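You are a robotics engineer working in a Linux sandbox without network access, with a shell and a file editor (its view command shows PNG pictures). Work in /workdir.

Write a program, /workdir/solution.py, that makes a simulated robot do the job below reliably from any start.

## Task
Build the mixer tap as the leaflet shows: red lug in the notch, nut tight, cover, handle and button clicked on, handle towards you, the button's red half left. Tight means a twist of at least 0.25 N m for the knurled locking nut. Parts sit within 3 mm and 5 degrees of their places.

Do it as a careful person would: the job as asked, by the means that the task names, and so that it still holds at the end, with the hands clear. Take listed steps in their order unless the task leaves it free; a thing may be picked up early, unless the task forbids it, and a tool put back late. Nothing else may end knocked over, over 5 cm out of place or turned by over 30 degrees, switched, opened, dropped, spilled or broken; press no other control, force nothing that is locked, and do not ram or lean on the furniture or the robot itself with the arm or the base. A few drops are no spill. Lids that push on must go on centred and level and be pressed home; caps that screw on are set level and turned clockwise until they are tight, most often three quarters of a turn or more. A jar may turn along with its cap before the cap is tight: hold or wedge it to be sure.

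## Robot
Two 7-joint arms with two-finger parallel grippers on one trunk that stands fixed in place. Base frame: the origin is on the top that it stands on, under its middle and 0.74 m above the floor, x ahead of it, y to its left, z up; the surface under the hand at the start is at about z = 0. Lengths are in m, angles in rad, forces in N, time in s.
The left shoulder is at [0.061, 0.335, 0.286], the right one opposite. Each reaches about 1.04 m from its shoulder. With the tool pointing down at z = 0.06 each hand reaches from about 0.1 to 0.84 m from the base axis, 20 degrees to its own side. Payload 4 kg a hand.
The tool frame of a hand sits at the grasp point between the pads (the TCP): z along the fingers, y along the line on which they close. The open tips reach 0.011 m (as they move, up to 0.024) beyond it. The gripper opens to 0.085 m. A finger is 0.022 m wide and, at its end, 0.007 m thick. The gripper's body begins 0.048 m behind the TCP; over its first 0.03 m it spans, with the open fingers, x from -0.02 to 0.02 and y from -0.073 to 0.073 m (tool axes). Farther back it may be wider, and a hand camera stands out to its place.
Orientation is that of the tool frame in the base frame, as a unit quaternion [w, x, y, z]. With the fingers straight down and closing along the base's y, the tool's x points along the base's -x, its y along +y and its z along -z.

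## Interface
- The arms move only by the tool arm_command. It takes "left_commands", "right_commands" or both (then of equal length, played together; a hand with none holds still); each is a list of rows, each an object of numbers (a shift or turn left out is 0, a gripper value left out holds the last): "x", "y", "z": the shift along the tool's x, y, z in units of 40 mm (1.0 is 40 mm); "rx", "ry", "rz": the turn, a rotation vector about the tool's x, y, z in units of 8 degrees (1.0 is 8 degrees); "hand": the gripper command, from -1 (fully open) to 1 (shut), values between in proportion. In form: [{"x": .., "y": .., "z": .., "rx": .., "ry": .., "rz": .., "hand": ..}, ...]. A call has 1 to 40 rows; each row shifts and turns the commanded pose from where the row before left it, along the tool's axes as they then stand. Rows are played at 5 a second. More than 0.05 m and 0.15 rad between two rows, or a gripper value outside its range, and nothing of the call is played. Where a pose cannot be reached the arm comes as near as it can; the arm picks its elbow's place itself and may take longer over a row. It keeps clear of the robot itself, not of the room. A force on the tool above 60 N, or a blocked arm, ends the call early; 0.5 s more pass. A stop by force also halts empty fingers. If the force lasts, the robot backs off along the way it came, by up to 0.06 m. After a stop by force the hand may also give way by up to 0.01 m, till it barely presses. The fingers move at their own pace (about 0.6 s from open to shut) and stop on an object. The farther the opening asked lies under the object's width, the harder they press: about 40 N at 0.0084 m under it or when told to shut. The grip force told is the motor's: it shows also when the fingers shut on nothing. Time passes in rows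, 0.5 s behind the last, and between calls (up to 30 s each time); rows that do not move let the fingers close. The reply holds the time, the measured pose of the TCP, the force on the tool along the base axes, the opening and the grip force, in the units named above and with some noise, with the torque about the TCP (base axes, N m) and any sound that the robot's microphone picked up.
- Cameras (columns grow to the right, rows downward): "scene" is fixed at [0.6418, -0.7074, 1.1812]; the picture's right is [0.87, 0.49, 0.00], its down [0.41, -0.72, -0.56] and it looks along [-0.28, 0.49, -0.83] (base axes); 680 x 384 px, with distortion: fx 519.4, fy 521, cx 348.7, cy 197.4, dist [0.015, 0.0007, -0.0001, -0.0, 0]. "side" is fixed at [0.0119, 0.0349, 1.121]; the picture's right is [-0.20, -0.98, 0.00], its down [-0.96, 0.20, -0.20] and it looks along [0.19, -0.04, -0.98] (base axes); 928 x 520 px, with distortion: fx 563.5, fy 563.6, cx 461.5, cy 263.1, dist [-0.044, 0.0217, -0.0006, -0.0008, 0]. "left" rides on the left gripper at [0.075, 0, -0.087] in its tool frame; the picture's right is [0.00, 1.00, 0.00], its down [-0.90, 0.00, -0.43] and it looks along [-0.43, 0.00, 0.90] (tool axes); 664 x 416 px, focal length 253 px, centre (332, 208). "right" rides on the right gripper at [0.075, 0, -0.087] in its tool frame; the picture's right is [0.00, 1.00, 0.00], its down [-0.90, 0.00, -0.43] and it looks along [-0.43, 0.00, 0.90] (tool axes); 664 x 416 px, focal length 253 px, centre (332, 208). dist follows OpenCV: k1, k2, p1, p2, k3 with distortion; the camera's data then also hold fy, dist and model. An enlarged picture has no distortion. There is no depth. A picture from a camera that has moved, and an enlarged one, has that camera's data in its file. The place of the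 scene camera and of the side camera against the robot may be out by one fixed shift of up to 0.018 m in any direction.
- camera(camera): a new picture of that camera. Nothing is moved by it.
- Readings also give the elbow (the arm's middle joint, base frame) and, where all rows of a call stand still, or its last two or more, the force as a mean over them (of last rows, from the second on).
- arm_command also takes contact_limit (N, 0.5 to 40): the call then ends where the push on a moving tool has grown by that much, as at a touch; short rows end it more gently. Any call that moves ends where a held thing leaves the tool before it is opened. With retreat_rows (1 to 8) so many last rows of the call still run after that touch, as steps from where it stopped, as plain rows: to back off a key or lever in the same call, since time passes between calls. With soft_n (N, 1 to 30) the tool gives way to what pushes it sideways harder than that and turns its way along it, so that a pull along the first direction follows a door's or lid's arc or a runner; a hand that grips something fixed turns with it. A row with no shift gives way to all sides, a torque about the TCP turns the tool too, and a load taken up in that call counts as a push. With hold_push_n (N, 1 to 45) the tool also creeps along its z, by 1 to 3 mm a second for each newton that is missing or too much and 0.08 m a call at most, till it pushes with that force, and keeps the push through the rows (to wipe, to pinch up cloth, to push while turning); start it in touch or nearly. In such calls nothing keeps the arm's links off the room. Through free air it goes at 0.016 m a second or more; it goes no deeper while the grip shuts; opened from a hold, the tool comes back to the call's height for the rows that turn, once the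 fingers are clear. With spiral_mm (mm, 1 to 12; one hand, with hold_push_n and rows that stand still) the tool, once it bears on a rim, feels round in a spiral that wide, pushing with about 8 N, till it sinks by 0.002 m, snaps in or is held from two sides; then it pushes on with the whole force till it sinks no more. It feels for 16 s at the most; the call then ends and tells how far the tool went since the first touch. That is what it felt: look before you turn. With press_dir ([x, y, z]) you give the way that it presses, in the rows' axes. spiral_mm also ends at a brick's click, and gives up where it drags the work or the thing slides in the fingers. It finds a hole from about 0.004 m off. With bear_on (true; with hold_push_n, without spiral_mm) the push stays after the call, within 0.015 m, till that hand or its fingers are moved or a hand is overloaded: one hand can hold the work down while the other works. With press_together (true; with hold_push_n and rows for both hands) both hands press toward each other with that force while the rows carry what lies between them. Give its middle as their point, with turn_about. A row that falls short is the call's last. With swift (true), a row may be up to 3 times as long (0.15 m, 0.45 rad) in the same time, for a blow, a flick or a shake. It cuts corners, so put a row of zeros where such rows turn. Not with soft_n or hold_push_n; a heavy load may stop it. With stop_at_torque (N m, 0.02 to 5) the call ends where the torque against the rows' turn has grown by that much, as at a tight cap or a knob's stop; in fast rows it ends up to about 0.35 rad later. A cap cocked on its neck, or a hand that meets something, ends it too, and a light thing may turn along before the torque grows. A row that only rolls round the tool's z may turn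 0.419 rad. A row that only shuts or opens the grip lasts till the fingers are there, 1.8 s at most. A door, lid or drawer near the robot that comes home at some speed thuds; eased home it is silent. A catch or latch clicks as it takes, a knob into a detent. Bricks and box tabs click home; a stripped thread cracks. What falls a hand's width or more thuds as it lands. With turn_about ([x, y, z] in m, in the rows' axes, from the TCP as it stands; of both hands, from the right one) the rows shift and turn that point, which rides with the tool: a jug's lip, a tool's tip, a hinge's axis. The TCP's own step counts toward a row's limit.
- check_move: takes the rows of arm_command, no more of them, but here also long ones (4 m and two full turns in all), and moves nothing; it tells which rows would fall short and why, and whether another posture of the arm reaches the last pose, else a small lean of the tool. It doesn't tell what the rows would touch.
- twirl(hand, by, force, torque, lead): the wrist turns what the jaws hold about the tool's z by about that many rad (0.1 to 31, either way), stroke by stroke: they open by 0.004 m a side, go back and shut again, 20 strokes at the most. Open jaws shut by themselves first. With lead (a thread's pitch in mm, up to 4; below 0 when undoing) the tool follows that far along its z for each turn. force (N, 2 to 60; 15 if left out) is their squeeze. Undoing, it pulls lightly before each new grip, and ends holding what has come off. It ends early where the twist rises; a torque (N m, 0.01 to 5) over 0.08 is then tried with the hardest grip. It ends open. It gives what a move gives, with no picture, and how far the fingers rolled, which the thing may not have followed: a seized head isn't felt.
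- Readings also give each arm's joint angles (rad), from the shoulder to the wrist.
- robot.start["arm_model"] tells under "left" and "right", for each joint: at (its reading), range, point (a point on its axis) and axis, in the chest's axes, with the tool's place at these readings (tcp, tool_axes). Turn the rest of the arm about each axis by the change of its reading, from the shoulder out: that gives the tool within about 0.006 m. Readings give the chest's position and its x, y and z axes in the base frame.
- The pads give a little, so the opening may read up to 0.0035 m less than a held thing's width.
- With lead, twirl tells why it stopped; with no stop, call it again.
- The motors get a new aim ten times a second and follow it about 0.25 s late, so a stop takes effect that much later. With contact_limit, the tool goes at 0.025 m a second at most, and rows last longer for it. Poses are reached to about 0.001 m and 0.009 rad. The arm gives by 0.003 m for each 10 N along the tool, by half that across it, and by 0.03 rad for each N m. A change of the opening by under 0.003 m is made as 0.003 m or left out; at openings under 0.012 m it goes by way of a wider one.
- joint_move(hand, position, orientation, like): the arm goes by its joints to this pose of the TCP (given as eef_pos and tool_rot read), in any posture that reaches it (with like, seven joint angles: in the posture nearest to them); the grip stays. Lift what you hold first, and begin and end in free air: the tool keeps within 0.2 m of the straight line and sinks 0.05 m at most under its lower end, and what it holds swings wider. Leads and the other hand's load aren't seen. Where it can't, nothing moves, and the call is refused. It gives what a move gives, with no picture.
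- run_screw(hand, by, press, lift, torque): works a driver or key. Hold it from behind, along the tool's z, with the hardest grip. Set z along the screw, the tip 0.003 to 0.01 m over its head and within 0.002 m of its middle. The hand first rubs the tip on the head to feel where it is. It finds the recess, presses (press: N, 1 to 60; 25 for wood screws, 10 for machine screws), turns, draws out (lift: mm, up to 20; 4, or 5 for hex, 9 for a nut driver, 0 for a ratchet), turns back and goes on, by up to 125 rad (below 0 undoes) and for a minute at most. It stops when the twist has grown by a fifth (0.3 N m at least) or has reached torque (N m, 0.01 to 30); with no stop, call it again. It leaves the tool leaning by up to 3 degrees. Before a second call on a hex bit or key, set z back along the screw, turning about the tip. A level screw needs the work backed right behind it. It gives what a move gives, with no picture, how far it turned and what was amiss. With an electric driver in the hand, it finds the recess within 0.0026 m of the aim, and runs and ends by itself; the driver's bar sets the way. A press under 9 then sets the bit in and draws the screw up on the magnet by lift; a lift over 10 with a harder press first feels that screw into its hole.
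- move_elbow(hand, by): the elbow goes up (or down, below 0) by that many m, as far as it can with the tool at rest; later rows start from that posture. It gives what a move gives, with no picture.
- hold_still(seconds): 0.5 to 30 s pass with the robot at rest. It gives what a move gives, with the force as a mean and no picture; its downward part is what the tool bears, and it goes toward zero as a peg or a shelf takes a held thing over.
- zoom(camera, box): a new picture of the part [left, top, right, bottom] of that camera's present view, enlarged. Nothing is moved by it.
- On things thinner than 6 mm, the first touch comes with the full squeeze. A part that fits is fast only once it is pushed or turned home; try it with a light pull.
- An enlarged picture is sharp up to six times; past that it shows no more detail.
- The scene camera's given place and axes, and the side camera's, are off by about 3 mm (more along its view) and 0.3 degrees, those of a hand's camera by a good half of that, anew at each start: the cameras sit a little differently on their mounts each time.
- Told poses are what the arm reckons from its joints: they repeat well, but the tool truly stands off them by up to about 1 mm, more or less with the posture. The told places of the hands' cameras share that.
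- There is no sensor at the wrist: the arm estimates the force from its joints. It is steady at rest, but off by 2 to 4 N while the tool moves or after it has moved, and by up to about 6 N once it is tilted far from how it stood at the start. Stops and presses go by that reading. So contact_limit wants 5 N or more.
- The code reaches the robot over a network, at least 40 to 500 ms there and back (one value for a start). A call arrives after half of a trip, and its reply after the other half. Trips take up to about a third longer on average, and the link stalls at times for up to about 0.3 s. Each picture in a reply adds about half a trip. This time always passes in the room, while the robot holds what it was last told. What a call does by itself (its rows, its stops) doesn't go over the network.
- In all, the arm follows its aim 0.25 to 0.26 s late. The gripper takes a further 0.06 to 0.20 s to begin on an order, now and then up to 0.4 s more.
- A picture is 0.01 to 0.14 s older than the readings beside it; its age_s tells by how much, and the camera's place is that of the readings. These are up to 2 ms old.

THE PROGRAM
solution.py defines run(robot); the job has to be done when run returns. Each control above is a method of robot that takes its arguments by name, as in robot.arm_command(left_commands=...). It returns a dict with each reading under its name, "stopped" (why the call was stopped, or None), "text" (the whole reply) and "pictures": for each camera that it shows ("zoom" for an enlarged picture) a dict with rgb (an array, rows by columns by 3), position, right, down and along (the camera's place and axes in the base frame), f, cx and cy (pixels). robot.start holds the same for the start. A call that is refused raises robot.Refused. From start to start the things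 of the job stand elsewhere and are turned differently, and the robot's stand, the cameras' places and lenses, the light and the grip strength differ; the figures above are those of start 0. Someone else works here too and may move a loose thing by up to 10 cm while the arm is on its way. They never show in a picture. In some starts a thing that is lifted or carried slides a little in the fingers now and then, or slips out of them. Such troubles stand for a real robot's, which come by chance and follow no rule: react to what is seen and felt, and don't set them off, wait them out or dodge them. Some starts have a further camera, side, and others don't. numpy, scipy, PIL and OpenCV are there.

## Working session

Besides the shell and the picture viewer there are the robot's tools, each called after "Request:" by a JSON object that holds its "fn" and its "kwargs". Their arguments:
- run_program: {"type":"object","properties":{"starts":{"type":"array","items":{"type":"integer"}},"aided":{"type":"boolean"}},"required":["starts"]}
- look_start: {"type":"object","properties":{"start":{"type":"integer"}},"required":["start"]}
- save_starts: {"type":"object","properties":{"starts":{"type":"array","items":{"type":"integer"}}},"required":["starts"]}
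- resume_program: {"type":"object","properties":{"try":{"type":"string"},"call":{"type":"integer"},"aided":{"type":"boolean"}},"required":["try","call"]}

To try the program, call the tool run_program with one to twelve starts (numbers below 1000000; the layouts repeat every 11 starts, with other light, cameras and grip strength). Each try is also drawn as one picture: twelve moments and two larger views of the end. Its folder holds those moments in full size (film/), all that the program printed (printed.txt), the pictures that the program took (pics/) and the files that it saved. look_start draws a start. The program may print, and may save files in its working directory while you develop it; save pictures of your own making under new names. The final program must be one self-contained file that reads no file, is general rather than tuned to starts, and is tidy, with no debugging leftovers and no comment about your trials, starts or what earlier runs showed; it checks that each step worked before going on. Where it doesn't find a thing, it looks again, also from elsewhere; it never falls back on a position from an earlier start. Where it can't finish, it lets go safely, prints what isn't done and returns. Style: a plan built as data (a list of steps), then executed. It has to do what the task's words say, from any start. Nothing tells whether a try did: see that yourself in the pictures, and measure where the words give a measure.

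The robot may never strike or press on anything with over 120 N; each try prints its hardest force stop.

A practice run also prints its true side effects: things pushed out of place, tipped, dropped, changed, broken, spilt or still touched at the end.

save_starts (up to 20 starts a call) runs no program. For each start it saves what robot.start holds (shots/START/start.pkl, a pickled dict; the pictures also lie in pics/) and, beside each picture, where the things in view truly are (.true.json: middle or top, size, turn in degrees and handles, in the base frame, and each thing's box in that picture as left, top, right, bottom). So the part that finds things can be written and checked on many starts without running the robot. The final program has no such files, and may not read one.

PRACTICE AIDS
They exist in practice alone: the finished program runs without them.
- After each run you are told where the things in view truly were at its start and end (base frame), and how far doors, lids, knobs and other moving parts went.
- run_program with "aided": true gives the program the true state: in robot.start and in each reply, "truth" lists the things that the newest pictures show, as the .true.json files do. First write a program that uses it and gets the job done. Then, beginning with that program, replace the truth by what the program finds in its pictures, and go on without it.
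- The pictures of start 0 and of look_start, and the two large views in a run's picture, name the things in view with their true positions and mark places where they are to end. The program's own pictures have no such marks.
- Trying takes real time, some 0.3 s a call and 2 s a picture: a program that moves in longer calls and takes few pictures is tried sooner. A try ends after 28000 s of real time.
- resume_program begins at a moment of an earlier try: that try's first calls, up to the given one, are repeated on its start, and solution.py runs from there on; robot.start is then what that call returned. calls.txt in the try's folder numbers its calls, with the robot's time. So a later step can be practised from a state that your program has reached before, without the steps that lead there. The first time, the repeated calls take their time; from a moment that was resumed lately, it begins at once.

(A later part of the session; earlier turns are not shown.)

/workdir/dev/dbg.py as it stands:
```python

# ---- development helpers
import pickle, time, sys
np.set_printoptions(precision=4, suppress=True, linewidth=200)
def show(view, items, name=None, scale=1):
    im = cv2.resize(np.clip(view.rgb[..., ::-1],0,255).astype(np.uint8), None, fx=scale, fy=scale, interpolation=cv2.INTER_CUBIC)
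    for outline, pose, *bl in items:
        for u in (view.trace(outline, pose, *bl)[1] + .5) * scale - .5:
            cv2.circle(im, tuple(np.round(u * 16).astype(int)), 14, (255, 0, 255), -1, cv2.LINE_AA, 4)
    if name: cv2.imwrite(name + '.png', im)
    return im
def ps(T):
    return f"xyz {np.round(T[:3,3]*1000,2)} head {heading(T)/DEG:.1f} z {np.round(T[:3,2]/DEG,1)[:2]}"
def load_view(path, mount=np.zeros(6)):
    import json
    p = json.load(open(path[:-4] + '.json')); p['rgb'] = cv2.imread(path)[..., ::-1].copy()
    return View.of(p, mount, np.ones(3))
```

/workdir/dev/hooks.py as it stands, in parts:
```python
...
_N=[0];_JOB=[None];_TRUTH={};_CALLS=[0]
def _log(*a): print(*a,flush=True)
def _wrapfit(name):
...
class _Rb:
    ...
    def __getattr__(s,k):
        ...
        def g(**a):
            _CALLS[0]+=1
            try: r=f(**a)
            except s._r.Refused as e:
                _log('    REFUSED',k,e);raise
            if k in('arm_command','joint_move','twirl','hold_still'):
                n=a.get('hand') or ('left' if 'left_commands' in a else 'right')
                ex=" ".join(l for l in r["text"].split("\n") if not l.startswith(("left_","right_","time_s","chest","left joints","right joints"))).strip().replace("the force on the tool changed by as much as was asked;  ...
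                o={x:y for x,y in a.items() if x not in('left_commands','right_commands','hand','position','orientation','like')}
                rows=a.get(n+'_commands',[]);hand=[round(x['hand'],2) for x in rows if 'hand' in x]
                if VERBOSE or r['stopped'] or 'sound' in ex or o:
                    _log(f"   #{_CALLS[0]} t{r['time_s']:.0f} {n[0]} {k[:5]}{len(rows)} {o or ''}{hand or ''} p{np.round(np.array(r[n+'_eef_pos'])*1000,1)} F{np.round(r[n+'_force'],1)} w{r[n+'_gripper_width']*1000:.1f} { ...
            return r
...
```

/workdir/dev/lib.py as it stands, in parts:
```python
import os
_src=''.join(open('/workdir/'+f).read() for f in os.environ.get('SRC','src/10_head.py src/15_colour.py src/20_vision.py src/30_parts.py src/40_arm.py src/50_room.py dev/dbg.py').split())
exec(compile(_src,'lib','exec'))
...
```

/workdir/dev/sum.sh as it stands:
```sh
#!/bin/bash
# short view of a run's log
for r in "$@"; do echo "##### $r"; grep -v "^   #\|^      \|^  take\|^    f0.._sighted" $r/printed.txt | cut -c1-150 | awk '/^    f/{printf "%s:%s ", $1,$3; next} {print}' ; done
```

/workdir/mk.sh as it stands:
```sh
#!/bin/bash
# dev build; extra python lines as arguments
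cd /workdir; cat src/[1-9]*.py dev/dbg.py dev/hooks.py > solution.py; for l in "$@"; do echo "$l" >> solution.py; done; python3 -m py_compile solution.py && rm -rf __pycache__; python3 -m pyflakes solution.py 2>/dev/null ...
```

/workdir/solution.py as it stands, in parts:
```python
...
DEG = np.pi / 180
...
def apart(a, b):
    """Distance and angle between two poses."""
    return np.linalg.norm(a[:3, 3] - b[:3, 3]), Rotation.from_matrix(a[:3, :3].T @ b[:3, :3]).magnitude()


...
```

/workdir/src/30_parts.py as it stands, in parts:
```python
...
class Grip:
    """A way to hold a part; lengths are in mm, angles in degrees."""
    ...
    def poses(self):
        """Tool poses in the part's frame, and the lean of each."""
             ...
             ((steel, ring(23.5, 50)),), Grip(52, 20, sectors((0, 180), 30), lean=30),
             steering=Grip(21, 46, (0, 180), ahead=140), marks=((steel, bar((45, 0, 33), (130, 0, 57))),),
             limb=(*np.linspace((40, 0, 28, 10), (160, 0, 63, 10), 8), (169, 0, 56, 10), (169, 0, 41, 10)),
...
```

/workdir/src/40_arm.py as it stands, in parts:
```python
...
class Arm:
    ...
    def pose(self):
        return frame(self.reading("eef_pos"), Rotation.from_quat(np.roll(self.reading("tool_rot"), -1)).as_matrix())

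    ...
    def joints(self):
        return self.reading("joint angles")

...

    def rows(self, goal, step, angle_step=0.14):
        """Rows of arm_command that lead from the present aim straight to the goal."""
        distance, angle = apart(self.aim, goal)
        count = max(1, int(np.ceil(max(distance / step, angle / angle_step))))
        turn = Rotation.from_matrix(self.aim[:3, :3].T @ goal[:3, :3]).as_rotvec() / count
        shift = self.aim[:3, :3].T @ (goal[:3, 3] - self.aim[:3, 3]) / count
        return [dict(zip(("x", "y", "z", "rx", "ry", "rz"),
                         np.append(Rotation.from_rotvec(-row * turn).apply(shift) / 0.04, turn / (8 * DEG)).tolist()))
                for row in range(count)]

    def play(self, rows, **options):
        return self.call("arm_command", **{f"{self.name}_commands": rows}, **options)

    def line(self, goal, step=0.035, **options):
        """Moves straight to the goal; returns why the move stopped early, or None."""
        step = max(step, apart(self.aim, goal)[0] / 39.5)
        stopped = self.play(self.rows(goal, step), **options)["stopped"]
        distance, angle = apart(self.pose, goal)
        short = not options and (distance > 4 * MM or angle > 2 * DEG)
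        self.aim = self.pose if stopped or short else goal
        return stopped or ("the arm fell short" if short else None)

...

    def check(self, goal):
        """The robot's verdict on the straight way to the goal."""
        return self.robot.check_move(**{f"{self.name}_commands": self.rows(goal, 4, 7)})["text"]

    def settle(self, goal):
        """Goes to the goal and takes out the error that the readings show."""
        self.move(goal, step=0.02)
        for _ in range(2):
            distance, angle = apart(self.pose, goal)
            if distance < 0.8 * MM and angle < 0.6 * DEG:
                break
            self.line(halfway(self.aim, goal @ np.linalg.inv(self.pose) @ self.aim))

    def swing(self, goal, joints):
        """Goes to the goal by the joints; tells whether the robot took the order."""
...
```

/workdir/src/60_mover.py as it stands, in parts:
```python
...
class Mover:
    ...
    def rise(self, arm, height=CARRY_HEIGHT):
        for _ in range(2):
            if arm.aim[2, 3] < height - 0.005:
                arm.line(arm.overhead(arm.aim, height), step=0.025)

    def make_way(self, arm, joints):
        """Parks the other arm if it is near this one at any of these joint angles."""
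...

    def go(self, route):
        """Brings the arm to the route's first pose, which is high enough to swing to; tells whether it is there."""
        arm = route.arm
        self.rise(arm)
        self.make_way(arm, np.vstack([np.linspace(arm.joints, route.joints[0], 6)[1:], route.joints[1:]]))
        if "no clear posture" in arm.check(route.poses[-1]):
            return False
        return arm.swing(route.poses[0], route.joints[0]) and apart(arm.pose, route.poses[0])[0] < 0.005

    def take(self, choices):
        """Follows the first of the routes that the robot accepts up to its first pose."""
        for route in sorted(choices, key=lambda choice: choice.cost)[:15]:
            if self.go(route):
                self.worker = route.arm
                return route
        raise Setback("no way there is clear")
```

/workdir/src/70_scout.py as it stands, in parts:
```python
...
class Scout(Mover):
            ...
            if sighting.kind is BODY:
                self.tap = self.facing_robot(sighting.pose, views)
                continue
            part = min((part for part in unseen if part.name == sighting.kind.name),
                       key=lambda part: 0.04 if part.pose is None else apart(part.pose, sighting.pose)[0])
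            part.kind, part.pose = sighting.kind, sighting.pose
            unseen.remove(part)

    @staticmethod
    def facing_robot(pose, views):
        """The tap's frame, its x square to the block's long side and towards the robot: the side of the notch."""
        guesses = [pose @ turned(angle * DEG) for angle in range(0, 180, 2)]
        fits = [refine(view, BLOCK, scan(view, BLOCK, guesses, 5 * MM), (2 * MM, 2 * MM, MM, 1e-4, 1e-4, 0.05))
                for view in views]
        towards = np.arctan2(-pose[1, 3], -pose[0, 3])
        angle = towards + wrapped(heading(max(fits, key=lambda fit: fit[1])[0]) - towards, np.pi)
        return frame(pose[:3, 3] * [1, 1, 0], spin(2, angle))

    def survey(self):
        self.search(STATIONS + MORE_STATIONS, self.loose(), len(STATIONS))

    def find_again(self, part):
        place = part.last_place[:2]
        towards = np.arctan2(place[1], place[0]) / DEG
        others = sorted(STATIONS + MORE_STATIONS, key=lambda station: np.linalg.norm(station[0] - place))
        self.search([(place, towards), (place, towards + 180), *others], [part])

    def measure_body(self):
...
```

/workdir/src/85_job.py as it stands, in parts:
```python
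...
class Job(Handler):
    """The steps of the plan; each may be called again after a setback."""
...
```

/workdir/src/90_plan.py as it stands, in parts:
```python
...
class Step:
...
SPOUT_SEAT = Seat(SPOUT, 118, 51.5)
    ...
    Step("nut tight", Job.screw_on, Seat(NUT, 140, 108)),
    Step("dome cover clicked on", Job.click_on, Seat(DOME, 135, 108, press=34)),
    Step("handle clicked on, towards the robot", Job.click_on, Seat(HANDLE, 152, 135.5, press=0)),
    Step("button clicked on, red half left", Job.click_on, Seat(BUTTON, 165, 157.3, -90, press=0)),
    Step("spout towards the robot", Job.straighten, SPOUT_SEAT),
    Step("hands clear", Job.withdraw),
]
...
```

Request:
{"fn": "resume_program", "kwargs": {"try": "027_start6", "call": 85}}

```text
start 6: the program ran to its end; ended at 179 s after 11 calls; force stops 0; side effects: none; picture: runs/028_start6/film.png
truly, at the start (base frame, m): base gasket middle [0.169, 0.175, 0.016], turned -112.0 degrees; plinth ring middle [0.399, -0.036, 0.007], turned 57.0 degrees; slide ring middle [0.137, 0.095, 0.016], turned -112.0 degrees; swivel spout middle [0.177, -0.188, 0.036], turned 171.0 degrees; slide ring middle [0.105, 0.015, 0.016], turned -112.0 degrees; valve cartridge middle [0.025, 0.22, 0.036], turned 59.0 degrees; knurled locking nut middle [0.364, 0.297, 0.008], turned -145.0 degrees; dome cover middle [0.434, -0.34, 0.012], turned 90.0 degrees; tap handle middle [0.317, -0.245, 0.017], turned 87.0 degrees; hot and cold button middle [0.366, -0.141, 0.006], turned 46.0 degrees; mixer tap leaflet middle [0.588, 0.048, 0.133], turned -87.0 degrees; ring rest middle [0.137, 0.095, 0.007], turned -112.0 degrees
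truly, at the end (base frame, m): base gasket middle [0.255, -0.051, 0.032], turned -78.0 degrees; plinth ring middle [0.399, -0.036, 0.007], turned 57.0 degrees; slide ring middle [0.136, 0.095, 0.016], turned -112.0 degrees; swivel spout middle [0.177, -0.188, 0.036], turned 171.0 degrees; slide ring middle [0.105, 0.015, 0.016], turned -112.0 degrees; valve cartridge middle [0.025, 0.22, 0.036], turned 59.0 degrees; knurled locking nut middle [0.364, 0.297, 0.008], turned -145.0 degrees; dome cover middle [0.434, -0.34, 0.012], turned 90.0 degrees; tap handle middle [0.317, -0.245, 0.017], turned 87.0 degrees; hot and cold button middle [0.366, -0.141, 0.006], turned 46.0 degrees; ring rest middle [0.136, 0.095, 0.007], turned -112.0 degrees; mixer tap leaflet middle [0.588, 0.048, 0.133], turned -87.0 degrees; prop block middle [0.225, -0.373, 0.017], turned -90.0 degrees; tap carton middle [0.63, 0.42, 0.035], turned -86.0 degrees
=== 2 gasket on the body (call 0, t 162, real 33)
    f001_seated_gasket q 0.88 xyz [253.3  -49.28 110.37] head 179.8 z [-26.  -4.] | d [-1.2  0.  80.7] 27.3deg
  inspect gasket 80.7 mm -0.0 deg
   #2 t166 r arm_c5  p[277.3 -50.1 289.9] F[ 0.3 -0.4 -0.2] w84.8 
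   #4 t168 r joint0  p[254.3 -49.9 290.3] F[ 0.3 -0.2  0.2] w84.8 
  take right cost 0.02 yaw 99 lean 0 swivel -0.00
   #5 t170 r arm_c1 [1.0] p[254.6 -49.8 290.3] F[ 0.3 -0.1  0.3] w0.0 
   #6 t172 r arm_c4  p[254.3 -49.3 162.6] F[ 0.1 -1.3 -0.1] w0.0 
   #7 t173 r arm_c1  p[253.9 -49.7 142.7] F[ 0.1 -1.1  0. ] w0.0 
   #8 t175 r arm_c1 [0.39] p[253.4 -49.8 142.6] F[-1.8 -1.2 -1. ] w26.1 
   #9 t176 r arm_c2  p[255.1 -49.2 167.8] F[-0.1 -0.9 -0.5] w26.1 
   #10 t178 r arm_c1 [-1.0] p[254.6 -49.9 168.1] F[-0.8 -0.6 -0.7] w85.1 
    f002_seated_gasket q 0.92 xyz [254.45 -49.91  29.04] head 179.9 z [ 0.  -0.1] | d [-0.  -0.6 -0.6] 0.4deg
  inspect gasket -0.6 mm -0.0 deg
=== 3 plinth ring on the gasket (call 11, t 178, real 39)
=== 4 lower slide ring on (call 11, t 178, real 39)
=== 5 room made for the spout (call 11, t 178, real 39)
=== 6 spout on (call 11, t 178, real 39)
=== 7 upper slide ring on (call 11, t 178, real 39)
=== 8 cartridge in, its red lug in the notch (call 11, t 178, real 39)
=== 9 nut tight (call 11, t 178, real 39)
=== 10 dome cover clicked on (call 11, t 178, real 39)
=== 11 handle clicked on, towards the robot (call 11, t 178, real 39)
=== 12 button clicked on, red half left (call 11, t 178, real 39)
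=== 13 spout towards the robot (call 11, t 178, real 39)
=== 14 hands clear (call 11, t 178, real 40)
The tap is built.
```

```bash
cd /workdir && ./mk.sh "RESUME=('runs/027_start7',13)"
```

```text
(no output)
```

Request:
{"fn": "resume_program", "kwargs": {"try": "027_start7", "call": 345}}

```text
start 7: the program ran to its end; ended at 760 s after 80 calls; force stops 0; side effects: none; picture: runs/029_start7/film.png
truly, at the start (base frame, m): base gasket middle [0.404, 0.308, 0.016], turned -118.0 degrees; plinth ring middle [0.132, 0.243, 0.007], turned 76.0 degrees; slide ring middle [0.364, 0.232, 0.016], turned -118.0 degrees; swivel spout middle [-0.072, 0.119, 0.025], turned -33.0 degrees; slide ring middle [0.324, 0.156, 0.016], turned -118.0 degrees; valve cartridge middle [0.446, 0.14, 0.036], turned 169.0 degrees; knurled locking nut middle [0.329, 0.354, 0.008], turned -90.0 degrees; dome cover middle [0.071, -0.191, 0.012], turned -142.0 degrees; tap handle middle [0.238, -0.029, 0.017], turned 165.0 degrees; hot and cold button middle [0.098, -0.09, 0.006], turned 118.0 degrees; mixer tap leaflet middle [0.424, -0.089, 0.133], turned -136.0 degrees; ring rest middle [0.364, 0.232, 0.007], turned -118.0 degrees
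truly, at the end (base frame, m): base gasket middle [0.18, 0.102, 0.032], turned -166.0 degrees; plinth ring middle [0.181, 0.102, 0.041], turned 45.0 degrees; slide ring middle [0.18, 0.104, 0.104], turned 78.0 degrees; swivel spout middle [0.148, 0.173, 0.087], turned -156.0 degrees; slide ring middle [0.18, 0.103, 0.049], turned -128.0 degrees; valve cartridge middle [0.179, 0.104, 0.116], turned -135.0 degrees; knurled locking nut middle [0.18, 0.102, 0.115], turned -173.0 degrees; dome cover middle [0.18, 0.102, 0.12], turned -7.0 degrees; tap handle middle [0.156, 0.127, 0.153], turned -136.0 degrees; hot and cold button middle [0.18, 0.103, 0.164], turned -135.0 degrees; ring rest middle [0.36, 0.235, 0.007], turned -119.0 degrees
p[123.5 230.6 222.8] F[-0.2 -0.8  1. ] w85.1 
    f008_swivelled_spout q 0.70 xyz [179.52 101.48  51.34] head 113.9 z [0. 0.] | d [-0.4 -1.  -0. ] 21.0deg
  inspect spout -0.0 mm -21.0 deg
   #58 t738 r arm_c3  p[123.4 230.3 290.6] F[-0.4 -0.6 -1.4] w85.1 
   #59 t739 l joint0  p[275.9 408.6 370.3] F[ 1.6  0.6 -0.5] w85.1 
   #61 t740 r joint0  p[123.5 230.3 290.2] F[-0.3 -0.6 -1.1] w85.1 
  take right cost 2.47 yaw -66 lean 0 swivel -0.00
   #62 t741 r arm_c1 [0.13] p[123.5 230.3 290.2] F[-0.3 -0.8 -1.1] w37.1 
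   #63 t742 r arm_c5  p[123.3 230.4 223. ] F[ 0.   0.3 -0.4] w37.1 right hand out of reach, approached as far as the arm can: row 3 (row 3: the arm would meet the other arm; short by 0.022 m and 0.0 rad)
spout towards the robot: the arm fell short
   #64 t744 r arm_c1 [-1.0] p[123.4 230.4 222.9] F[ 0.   0.2 -0.3] w85.1 
    f009_swivelled_spout q 0.68 xyz [179.51 101.48  51.34] head 113.9 z [0. 0.] | d [-0.4 -1.   0. ] 21.0deg
  inspect spout 0.0 mm -21.0 deg
   #66 t746 r arm_c3  p[123.2 229.9 289.6] F[-0.3  0.3 -2.1] w85.1 
   #67 t747 l joint0  p[275.9 408.6 370.3] F[ 1.6  0.6 -0.4] w85.1 
   #69 t748 r joint0  p[123.2 229.8 289.9] F[-0.3  0.1 -1.7] w85.1 
  take right cost 2.47 yaw -66 lean 0 swivel -0.00
   #70 t749 r arm_c1 [0.13] p[123.2 229.8 289.9] F[-0.3  0.1 -1.8] w37.1 
   #71 t751 r arm_c5  p[123.1 230.6 223.1] F[ 0.8  0.9 -1.1] w37.1 right hand out of reach, approached as far as the arm can: row 3 (row 3: the arm would meet the other arm; short by 0.022 m and 0.0 rad)
spout towards the robot: the arm fell short
   #72 t752 r arm_c1 [-1.0] p[123.1 230.6 222.9] F[ 0.8  0.9 -1.1] w85.1 
    f010_swivelled_spout q 0.56 xyz [179.51 101.48  51.34] head 113.9 z [0. 0.] | d [-0.4 -1.   0. ] 21.0deg
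  inspect spout 0.0 mm -21.0 deg
   #74 t754 r arm_c3  p[123.3 230.6 290.4] F[-0.4  1.2 -1.4] w85.1 
   #75 t755 l joint0  p[275.9 408.6 370.3] F[ 1.7  0.6 -0.4] w85.1 
   #77 t756 r joint0  p[123.2 230.2 289.8] F[-0.3  1.5 -1.1] w85.1 
  take right cost 2.47 yaw -66 lean 0 swivel -0.00
   #78 t757 r arm_c1 [0.13] p[123.2 230.2 289.8] F[-0.5  1.4 -1.1] w36.8 
   #79 t758 r arm_c5  p[123.2 230.4 222.5] F[-0.1  0.8  0.2] w36.8 right hand out of reach, approached as far as the arm can: row 3 (row 3: the arm would meet the other arm; short by 0.022 m and 0.0 rad)
spout towards the robot: the arm fell short
=== 14 hands clear (call 79, t 758, real 260)
   #80 t760 r arm_c3  p[123.2 230.2 290.3] F[ 1.  -0.2 -0.5] w36.8 
Not done: spout towards the robot
```

```bash
cd /workdir && python3 - <<'EOF'
import pickle,glob
EOF
grep -rh "check_move\|no clear posture\|every row" runs/0[0-2]*/printed.txt | cut -c1-400 | sort | uniq -c | sort -rn | head -12; cat > dev/ed.py <<'EOF'
def sub(p,old,new):
    s=open(p).read(); assert s.count(old)==1,(p,old,s.count(old)); open(p,'w').write(s.replace(old,new))
def between(p,a,b,new):
    s=open(p).read(); i=s.index(a); j=s.index(b,i) if b else len(s); open(p,'w').write(s[:i]+new+s[j:])
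EOF
```

```text
      1 {'stopped': None, 'text': 'right hand would fall short: row 1 (row 1: joint 4 at its end (1 is at the shoulder); short by 0.097 m and 0.0 rad; no clear posture reaches the last pose from here; it does with the tool turned by [-0.524, 0.0, 0.0] rad about the base axes)', 'right hand would fall short': 'row 1 (row 1: joint 4 at its end (1 is at the shoulder); short by 0.097 m and 0.0 rad; no clear p
      1 {'stopped': None, 'text': 'every row is in reach', 'every row is in reach': '', 'pictures': {}}
      1 {'stopped': None, 'text': "right hand would fall short: row 1 (row 1: the arm would meet the robot's body; short by 0.101 m and 0.0 rad; no clear posture reaches the last pose from here)", 'right hand would fall short': "row 1 (row 1: the arm would meet the robot's body; short by 0.101 m and 0.0 rad; no clear posture reaches the last pose from here)", 'pictures': {}}
      1 {'stopped': None, 'text': "right hand would fall short: row 1 (row 1: the arm would meet the robot's body; short by 0.031 m and 0.0 rad; no clear posture reaches the last pose from here; it does with the tool turned by [0.262, 0.0, 0.0] rad about the base axes)", 'right hand would fall short': "row 1 (row 1: the arm would meet the robot's body; short by 0.031 m and 0.0 rad; no clear posture reache
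```

```bash
cd /workdir && python3 - <<'EOF'
exec(open('dev/ed.py').read())
P='src/40_arm.py'
between(P,"    def rows(self","    def play(",'''    @staticmethod
    def rows(start, goal, step, angle_step=0.14):
        """Rows of arm_command that lead from the start straight to the goal."""
        distance, angle = apart(start, goal)
        count = max(1, int(np.ceil(max(distance / step, angle / angle_step))))
        turn = Rotation.from_matrix(start[:3, :3].T @ goal[:3, :3]).as_rotvec() / count
        shift = start[:3, :3].T @ (goal[:3, 3] - start[:3, 3]) / count
        return [dict(zip(("x", "y", "z", "rx", "ry", "rz"),
                         np.append(Rotation.from_rotvec(-row * turn).apply(shift) / 0.04, turn / (8 * DEG)).tolist()))
                for row in range(count)]

''')
sub(P,"self.play(self.rows(goal, step), **options)","self.play(self.rows(self.aim, goal, step), **options)")
between(P,"    def check(self","    def settle(",'''    def check(self, poses):
        """The robot's verdict on the straight ways from pose to pose."""
        rows = [row for start, goal in zip([self.aim, *poses], poses) for row in self.rows(start, goal, 4, 7)]
        return self.robot.check_move(**{f"{self.name}_commands": rows})["text"]

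''')
P='src/60_mover.py'
between(P,"    def go(self","    def take(",'''    def go(self, route):
        """Swings the arm to the route's first pose; tells whether it is there and can go on from there."""
        arm = route.arm
        self.rise(arm)
        self.make_way(arm, np.vstack([np.linspace(arm.joints, route.joints[0], 6)[1:], route.joints[1:]]))
        if "no clear posture" in arm.check(route.poses[-1:]) or not arm.swing(route.poses[0], route.joints[0]):
            return False
        return apart(arm.pose, route.poses[0])[0] < 0.005 and "fall short" not in arm.check(route.poses)

''')
sub(P,"[:15]","[:30]")
sub('src/30_parts.py',"Grip(21, 46, (0, 180), ahead=140)","Grip(21, 30, (0, 180), ahead=85)")
P='src/90_plan.py'
sub(P,'''    Step("spout towards the robot", Job.straighten, SPOUT_SEAT),
''','')
sub(P,'''    Step("dome cover''','''    Step("spout towards the robot", Job.straighten, SPOUT_SEAT),
    Step("dome cover''')
sub('dev/hooks.py',"            if k in('arm_command'","            if k=='check_move' and 'short' in r['text'] and len(list(a.values())[0])>1: _log('    CHECK',r['text'][:200])\n            if k in('arm_command'")
EOF
./mk.sh "RESUME=('runs/027_start7',10);STOP=12"
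```

```text
(no output)
```

Request:
{"fn": "resume_program", "kwargs": {"try": "027_start7", "call": 247}}

```text
start 7: the program ran to its end; ended at 586 s after 52 calls; force stops 0; side effects: none; picture: runs/030_start7/film.png
truly, at the start (base frame, m): base gasket middle [0.404, 0.308, 0.016], turned -118.0 degrees; plinth ring middle [0.132, 0.243, 0.007], turned 76.0 degrees; slide ring middle [0.364, 0.232, 0.016], turned -118.0 degrees; swivel spout middle [-0.072, 0.119, 0.025], turned -33.0 degrees; slide ring middle [0.324, 0.156, 0.016], turned -118.0 degrees; valve cartridge middle [0.446, 0.14, 0.036], turned 169.0 degrees; knurled locking nut middle [0.329, 0.354, 0.008], turned -90.0 degrees; dome cover middle [0.071, -0.191, 0.012], turned -142.0 degrees; tap handle middle [0.238, -0.029, 0.017], turned 165.0 degrees; hot and cold button middle [0.098, -0.09, 0.006], turned 118.0 degrees; mixer tap leaflet middle [0.424, -0.089, 0.133], turned -136.0 degrees; ring rest middle [0.364, 0.232, 0.007], turned -118.0 degrees
truly, at the end (base frame, m): base gasket middle [0.18, 0.102, 0.032], turned -166.0 degrees; plinth ring middle [0.181, 0.102, 0.041], turned 45.0 degrees; slide ring middle [0.18, 0.103, 0.105], turned 98.0 degrees; swivel spout middle [0.126, 0.158, 0.086], turned -135.0 degrees; slide ring middle [0.18, 0.103, 0.049], turned -128.0 degrees; valve cartridge middle [0.179, 0.104, 0.116], turned -135.0 degrees; knurled locking nut middle [0.18, 0.102, 0.115], turned -173.0 degrees; dome cover middle [0.18, 0.102, 0.12], turned -7.0 degrees; tap handle middle [0.238, -0.029, 0.017], turned 165.0 degrees; hot and cold button middle [0.098, -0.09, 0.006], turned 118.0 degrees; ring rest middle [0.36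, 0.235, 0.007], turned -119.0 degrees; mixer tap leaflet middle [0.424, -0.089, 0.133], turned -136.0 degrees; prop block middle [-0.069, -0.105, 0.017], turned -135.0 degrees; hose carton middle [0.12, -0.502, 0.025], turned -140.0 degrees
03_lying_dome q 0.98 xyz [  71.15 -189.87    0.55] head 0.0 z [-0.  0.] | d [0.4 1.4 0.5] 0.0deg
   #24 t546 l arm_c3  p[  65.6 -186.6   49.6] F[ 1.8  2.2 -1.2] w73.6 
    f004_still_dome q 0.94 d [-0.1  0.1 -0.1]
   #26 t548 l arm_c7 {'contact_limit': 6} p[  68.3 -188.2   24.5] F[ 1.3 -0.2  0.2] w73.6 
   #27 t550 l arm_c1 [-0.07] p[  68.4 -188.6   24.2] F[ 1.4 -0.5  0.3] w57.0 
   #28 t551 l arm_c5  p[  68.7 -188.6   59. ] F[ 1.2 -0.3 -0.9] w57.0 
   #29 t554 l arm_c10  p[  69.2 -187.4  290.7] F[ 1.1 -0.1 -0.8] w57.0 
   #31 t560 l joint0  p[181.5 100.6 289.9] F[-0.2 -0.1  0.3] w57.0 
  take left cost 0.31 yaw -75 lean 8 swivel 0.00
   #33 t562 l arm_c5  p[181.8 100.9 175.8] F[ 0.1  0.8 -0.7] w57.0 
    f005_gripped_dome q 0.81 xyz [180.13 106.25 151.9 ] head 134.6 z [-0.2 -0. ] | d [-0.7  2.5 -0.3] 0.1deg
   #35 t564 l arm_c1  p[181.6  97.9 164.5] F[ 0.1  1.9 -0.1] w57.0 
    f006_gripped_dome q 0.79 xyz [180.33 103.1  140.85] head 134.6 z [-0.2  0. ] | d [ 0.4 -0.2  0.2] 0.1deg
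   #37 t565 l arm_c1  p[181.7  98.1 163.6] F[-0.3  1.7  0.3] w57.0 
   #38 t569 l arm_c17 {'contact_limit': 7} p[181.5  98.2 133.2] F[1.2 1.2 1.9] w57.0 stopped in row 17 (left hand): TOUCH
  lower to 106.0 -> 109.1
   #39 t570 l arm_c1 [-0.73] p[181.5  98.2 133.1] F[1.4 0.9 1.1] w73.9 
   #40 t571 l arm_c2  p[181.4  97.7 182.3] F[0.4 1.5 0.5] w73.9 
    f007_seated_dome q 0.79 xyz [180.48 103.09 109.64] head 134.9 z [-0.1  0.1] | d [ 0.2 -0.5  1.2] 0.2deg
  inspect dome cover 1.2 mm 0.0 deg
   #42 t574 l arm_c5  p[182.1  97.6 289.8] F[ 1.2 -0.9 -0.5] w73.9 
   #44 t575 l joint0  p[180.3 103.7 290.4] F[0.6 1.7 1.7] w73.9 
  take left cost 0.47 yaw -60 lean 0 swivel 0.00
   #46 t577 l arm_c1 [0.2] p[180.4 103.5 290.2] F[0.5 1.7 2. ] w33.9 
   #47 t578 l arm_c4  p[179.7 103.7 183.2] F[0.3 0.2 1.7] w33.9 
   #48 t579 l arm_c1  p[180.1 104.1 163.2] F[0.1 0.5 0.4] w33.9 
   #49 t584 l arm_c27 {'contact_limit': 38} p[180.  104.1 155. ] F[-0.9  1.4  1.8] w33.6 heard: snap stopped in row 21 (left hand): TOUCH
   #50 t585 l arm_c2  p[179.9 103.6 182.8] F[-0.1  1.1 -0.1] w33.6 
   #51 t586 l arm_c1 [-1.0] p[179.7 103.5 182.6] F[-0.1  1.1 -0.1] w85.1 
    f008_seated_dome q 0.80 xyz [180.19 103.76 108.34] head 134.9 z [0. 0.] | d [-0.1  0.2 -0.1] 0.0deg
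  inspect dome cover -0.1 mm -0.0 deg
=== 12 handle clicked on, towards the robot (call 52, t 586, real 205)
=== 13 button clicked on, red half left (call 52, t 586, real 206)
=== 14 hands clear (call 52, t 586, real 206)
The tap is built.
```

```bash
cd /workdir && python3 - <<'EOF'
exec(open('dev/ed.py').read())
sub('dev/hooks.py',"def _log(*a): print(*a,flush=True)","""import builtins
def _log(*a):
    with open('log.txt','a') as f: builtins.print(*a,file=f)
def print(*a): _log('!!',*a);builtins.print(*a,flush=True)""")
EOF
sed -i 's/printed.txt/log.txt/' dev/sum.sh; ./mk.sh
```

```text
(no output)
```

Request:
{"fn": "run_program", "kwargs": {"starts": [20,21,22,23,24,25,26,27,28,29,30,31]}}

```text
start 20: the simulator could not run this start; take another

start 21: the program ran to its end; ended at 1012 s after 470 calls; force stops 0; side effects: none; picture: runs/031_start21/film.png
truly, at the start (base frame, m): base gasket middle [0.255, 0.562, 0.016], turned -59.0 degrees; plinth ring middle [0.407, 0.288, 0.007], turned 74.0 degrees; slide ring middle [0.3, 0.489, 0.016], turned -59.0 degrees; swivel spout middle [0.195, 0.16, 0.036], turned 25.0 degrees; slide ring middle [0.345, 0.416, 0.016], turned -59.0 degrees; valve cartridge middle [0.074, 0.448, 0.036], turned -72.0 degrees; knurled locking nut middle [0.051, 0.224, 0.008], turned 114.0 degrees; dome cover middle [0.289, 0.01, 0.012], turned 171.0 degrees; tap handle middle [0.391, 0.168, 0.017], turned 129.0 degrees; hot and cold button middle [0.419, 0.073, 0.006], turned -150.0 degrees; tap carton middle [0.63, 0.67, 0.035], turned -86.0 degrees; ring rest middle [0.3, 0.489, 0.007], turned -59.0 degrees; mixer tap leaflet middle [0.566, 0.233, 0.133], turned -91.0 degrees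; prop block middle [0.225, -0.123, 0.017], turned -90.0 degrees
truly, at the end (base frame, m): base gasket middle [0.255, 0.2, 0.032], turned 158.0 degrees; plinth ring middle [0.255, 0.2, 0.041], turned 106.0 degrees; slide ring middle [0.254, 0.2, 0.105], turned -52.0 degrees; swivel spout middle [0.177, 0.2, 0.086], turned -90.0 degrees; slide ring middle [0.255, 0.2, 0.049], turned -30.0 degrees; valve cartridge middle [0.253, 0.199, 0.116], turned -90.0 degrees; knurled locking nut middle [0.255, 0.2, 0.115], turned 29.0 degrees; dome cover middle [0.255, 0.2, 0.12], turned -125.0 degrees; tap handle middle [0.221, 0.199, 0.153], turned -90.0 degrees; hot and cold button middle [0.255, 0.199, 0.164], turned -90.0 degrees; mixer tap leaflet middle [0.566, 0.233, 0.133], turned -91.0 degrees; ring rest middle [0.292, 0.498, 0.007], turned -58.0 degrees; prop block middle [0.225, -0.123, 0.017], turned -90.0 degrees
gasket on the body: the gasket isn't clear to see in the fingers
gasket on the body: the gasket isn't clear to see in the fingers
lower slide ring on: the slide ring isn't where it was seen
The tap is built.

start 22: the simulator could not run this start; take another

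start 23: the program ran to its end; ended at 826 s after 435 calls; force stops 0; side effects: none; picture: runs/031_start23/film.png
truly, at the start (base frame, m): base gasket middle [0.168, 0.331, 0.016], turned -85.0 degrees; plinth ring middle [0.076, 0.201, 0.007], turned -134.0 degrees; slide ring middle [0.175, 0.245, 0.016], turned -85.0 degrees; swivel spout middle [0.372, -0.063, 0.025], turned -178.0 degrees; slide ring middle [0.183, 0.16, 0.016], turned -85.0 degrees; valve cartridge middle [0.252, 0.268, 0.036], turned -156.0 degrees; knurled locking nut middle [0.305, 0.115, 0.008], turned -144.0 degrees; dome cover middle [0.295, -0.397, 0.012], turned -138.0 degrees; tap handle middle [0.18, -0.289, 0.017], turned 110.0 degrees; hot and cold button middle [0.416, -0.338, 0.006], turned -84.0 degrees; mixer tap leaflet middle [0.543, -0.056, 0.133], turned -98.0 degrees; tap carton middle [0.58, 0.42, 0.035], turned -86.0 degrees; ring rest middle [0.175, 0.245, 0.007], turned -85.0 degrees
truly, at the end (base frame, m): base gasket middle [0.204, -0.05, 0.032], turned -48.0 degrees; plinth ring middle [0.205, -0.05, 0.041], turned 115.0 degrees; slide ring middle [0.204, -0.051, 0.105], turned -62.0 degrees; swivel spout middle [0.127, -0.05, 0.086], turned -90.0 degrees; slide ring middle [0.205, -0.05, 0.049], turned -31.0 degrees; valve cartridge middle [0.204, -0.05, 0.116], turned -90.0 degrees; knurled locking nut middle [0.205, -0.05, 0.115], turned 170.0 degrees; dome cover middle [0.205, -0.05, 0.12], turned -137.0 degrees; tap handle middle [0.171, -0.05, 0.153], turned -91.0 degrees; hot and cold button middle [0.206, -0.05, 0.164], turned -90.0 degrees; mixer tap leaflet middle [0.543, -0.056, 0.133], turned -98.0 degrees; ring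 rest middle [0.176, 0.245, 0.007], turned -84.0 degrees; prop block middle [0.175, -0.373, 0.017], turned -90.0 degrees
button clicked on, red half left: the part slipped out of the fingers
The tap is built.

start 24: the program ran to its end; ended at 842 s after 436 calls; force stops 0; side effects: none; picture: runs/031_start24/film.png
truly, at the start (base frame, m): base gasket middle [0.237, 0.341, 0.016], turned -94.0 degrees; plinth ring middle [0.321, 0.293, 0.007], turned -143.0 degrees; slide ring middle [0.231, 0.255, 0.016], turned -94.0 degrees; swivel spout middle [0.105, -0.189, 0.025], turned -102.0 degrees; slide ring middle [0.224, 0.17, 0.016], turned -94.0 degrees; valve cartridge middle [0.136, -0.012, 0.036], turned -70.0 degrees; knurled locking nut middle [0.013, 0.151, 0.008], turned -5.0 degrees; dome cover middle [0.329, -0.289, 0.012], turned 167.0 degrees; tap handle middle [0.337, -0.177, 0.017], turned 97.0 degrees; hot and cold button middle [0.4, -0.307, 0.006], turned 163.0 degrees; mixer tap leaflet middle [0.518, 0.094, 0.133], turned -85.0 degrees; tap carton middle [0.63, 0.47, 0.035], turned -86.0 degrees; ring rest middle [0.231, 0.255, 0.007], turned -94.0 degrees
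truly, at the end (base frame, m): base gasket middle [0.255, 0.0, 0.032], turned -166.0 degrees; plinth ring middle [0.255, 0.0, 0.041], turned 174.0 degrees; slide ring middle [0.256, 0.0, 0.049], turned -151.0 degrees; swivel spout middle [0.177, -0.001, 0.086], turned -89.0 degrees; slide ring middle [0.254, 0.001, 0.105], turned -118.0 degrees; valve cartridge middle [0.253, 0.001, 0.116], turned -90.0 degrees; knurled locking nut middle [0.255, 0.0, 0.115], turned -30.0 degrees; dome cover middle [0.255, 0.0, 0.12], turned 136.0 degrees; tap handle middle [0.22, 0.001, 0.153], turned -91.0 degrees; hot and cold button middle [0.254, 0.001, 0.164], turned -90.0 degrees; mixer tap leaflet middle [0.518, 0.094, 0.133], turned -85.0 degrees; ring rest middle [0.235, 0.255, 0.007], turned -93.0 degrees; prop block middle [0.225, -0.323, 0.017], turned -90.0 degrees
nut tight: the part slipped out of the fingers
The tap is built.

start 25: the program ran to its end; ended at 931 s after 423 calls; force stops 0; side effects: none; picture: runs/031_start25/film.png
truly, at the start (base frame, m): base gasket middle [0.138, 0.23, 0.016], turned -74.0 degrees; plinth ring middle [0.397, 0.176, 0.007], turned -11.0 degrees; slide ring middle [0.163, 0.148, 0.016], turned -74.0 degrees; swivel spout middle [0.17, -0.101, 0.036], turned 37.0 degrees; slide ring middle [0.187, 0.065, 0.016], turned -74.0 degrees; valve cartridge middle [0.366, -0.124, 0.036], turned 90.0 degrees; knurled locking nut middle [0.433, 0.277, 0.008], turned 148.0 degrees; dome cover middle [0.416, -0.37, 0.012], turned -163.0 degrees; tap handle middle [0.293, -0.286, 0.017], turned -90.0 degrees; hot and cold button middle [0.393, -0.281, 0.006], turned 3.0 degrees; mixer tap leaflet middle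 [0.572, -0.181, 0.133], turned -91.0 degrees; tap carton middle [0.63, 0.37, 0.035], turned -86.0 degrees; ring rest middle [0.163, 0.148, 0.007], turned -74.0 degrees
truly, at the end (base frame, m): base gasket middle [0.255, -0.1, 0.032], turned -27.0 degrees; plinth ring middle [0.256, -0.099, 0.041], turned -22.0 degrees; slide ring middle [0.255, -0.1, 0.105], turned -65.0 degrees; swivel spout middle [0.177, -0.1, 0.087], turned -90.0 degrees; slide ring middle [0.255, -0.1, 0.049], turned 6.0 degrees; valve cartridge middle [0.254, -0.099, 0.116], turned -90.0 degrees; knurled locking nut middle [0.255, -0.1, 0.115], turned 124.0 degrees; dome cover middle [0.255, -0.1, 0.12], turned -133.0 degrees; tap handle middle [0.221, -0.1, 0.153], turned -88.0 degrees; hot and cold button middle [0.256, -0.099, 0.164], turned -90.0 degrees; mixer tap leaflet middle [0.572, -0.181, 0.133], turned -91.0 degrees; ring rest middle [0.163, 0.148, 0.007], turned -74.0 degrees; prop block middle [0.225, -0.423, 0.017], turned -90.0 degrees
The tap is built.

start 26: the simulator could not run this start; take another

start 27: the simulator could not run this start; take another

start 28: the simulator could not run this start; take another

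start 29: the simulator could not run this start; take another

start 30: the simulator could not run this start; take another

start 31: the simulator could not run this start; take another
```

```bash
cd /workdir; df -h . /tmp; free -m; du -sh runs; ls runs | tail -20; wc -l src/*.py; cat build.sh mk.sh
```

```text
Filesystem      Size  Used Avail Use% Mounted on
/dev/vda        252G  5.1G   77G   7% /
/dev/vda        252G  5.1G   77G   7% /
               total        used        free      shared  buff/cache   available
Mem:            3984         372        2914          13         927        3611
Swap:              0           0           0
3.5G	runs
027_start5
027_start6
027_start7
027_start8
027_start9
028_start6
029_start7
030_start7
031_start20
031_start21
031_start22
031_start23
031_start24
031_start25
031_start26
031_start27
031_start28
031_start29
031_start30
031_start31
  113 src/10_head.py
   64 src/15_colour.py
  192 src/20_vision.py
  277 src/30_parts.py
  218 src/40_arm.py
  115 src/50_room.py
   62 src/60_mover.py
  218 src/70_scout.py
  143 src/80_hands.py
  170 src/85_job.py
   55 src/90_plan.py
 1627 total
#!/bin/bash
# usage: build.sh files...  -> solution.py
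cd /workdir; cat "$@" > solution.py; python3 -m py_compile solution.py && rm -rf __pycache__
#!/bin/bash
# dev build; extra python lines as arguments
cd /workdir; cat src/[1-9]*.py dev/dbg.py dev/hooks.py > solution.py; for l in "$@"; do echo "$l" >> solution.py; done; python3 -m py_compile solution.py && rm -rf __pycache__; python3 -m pyflakes solution.py 2>/dev/null | head
```

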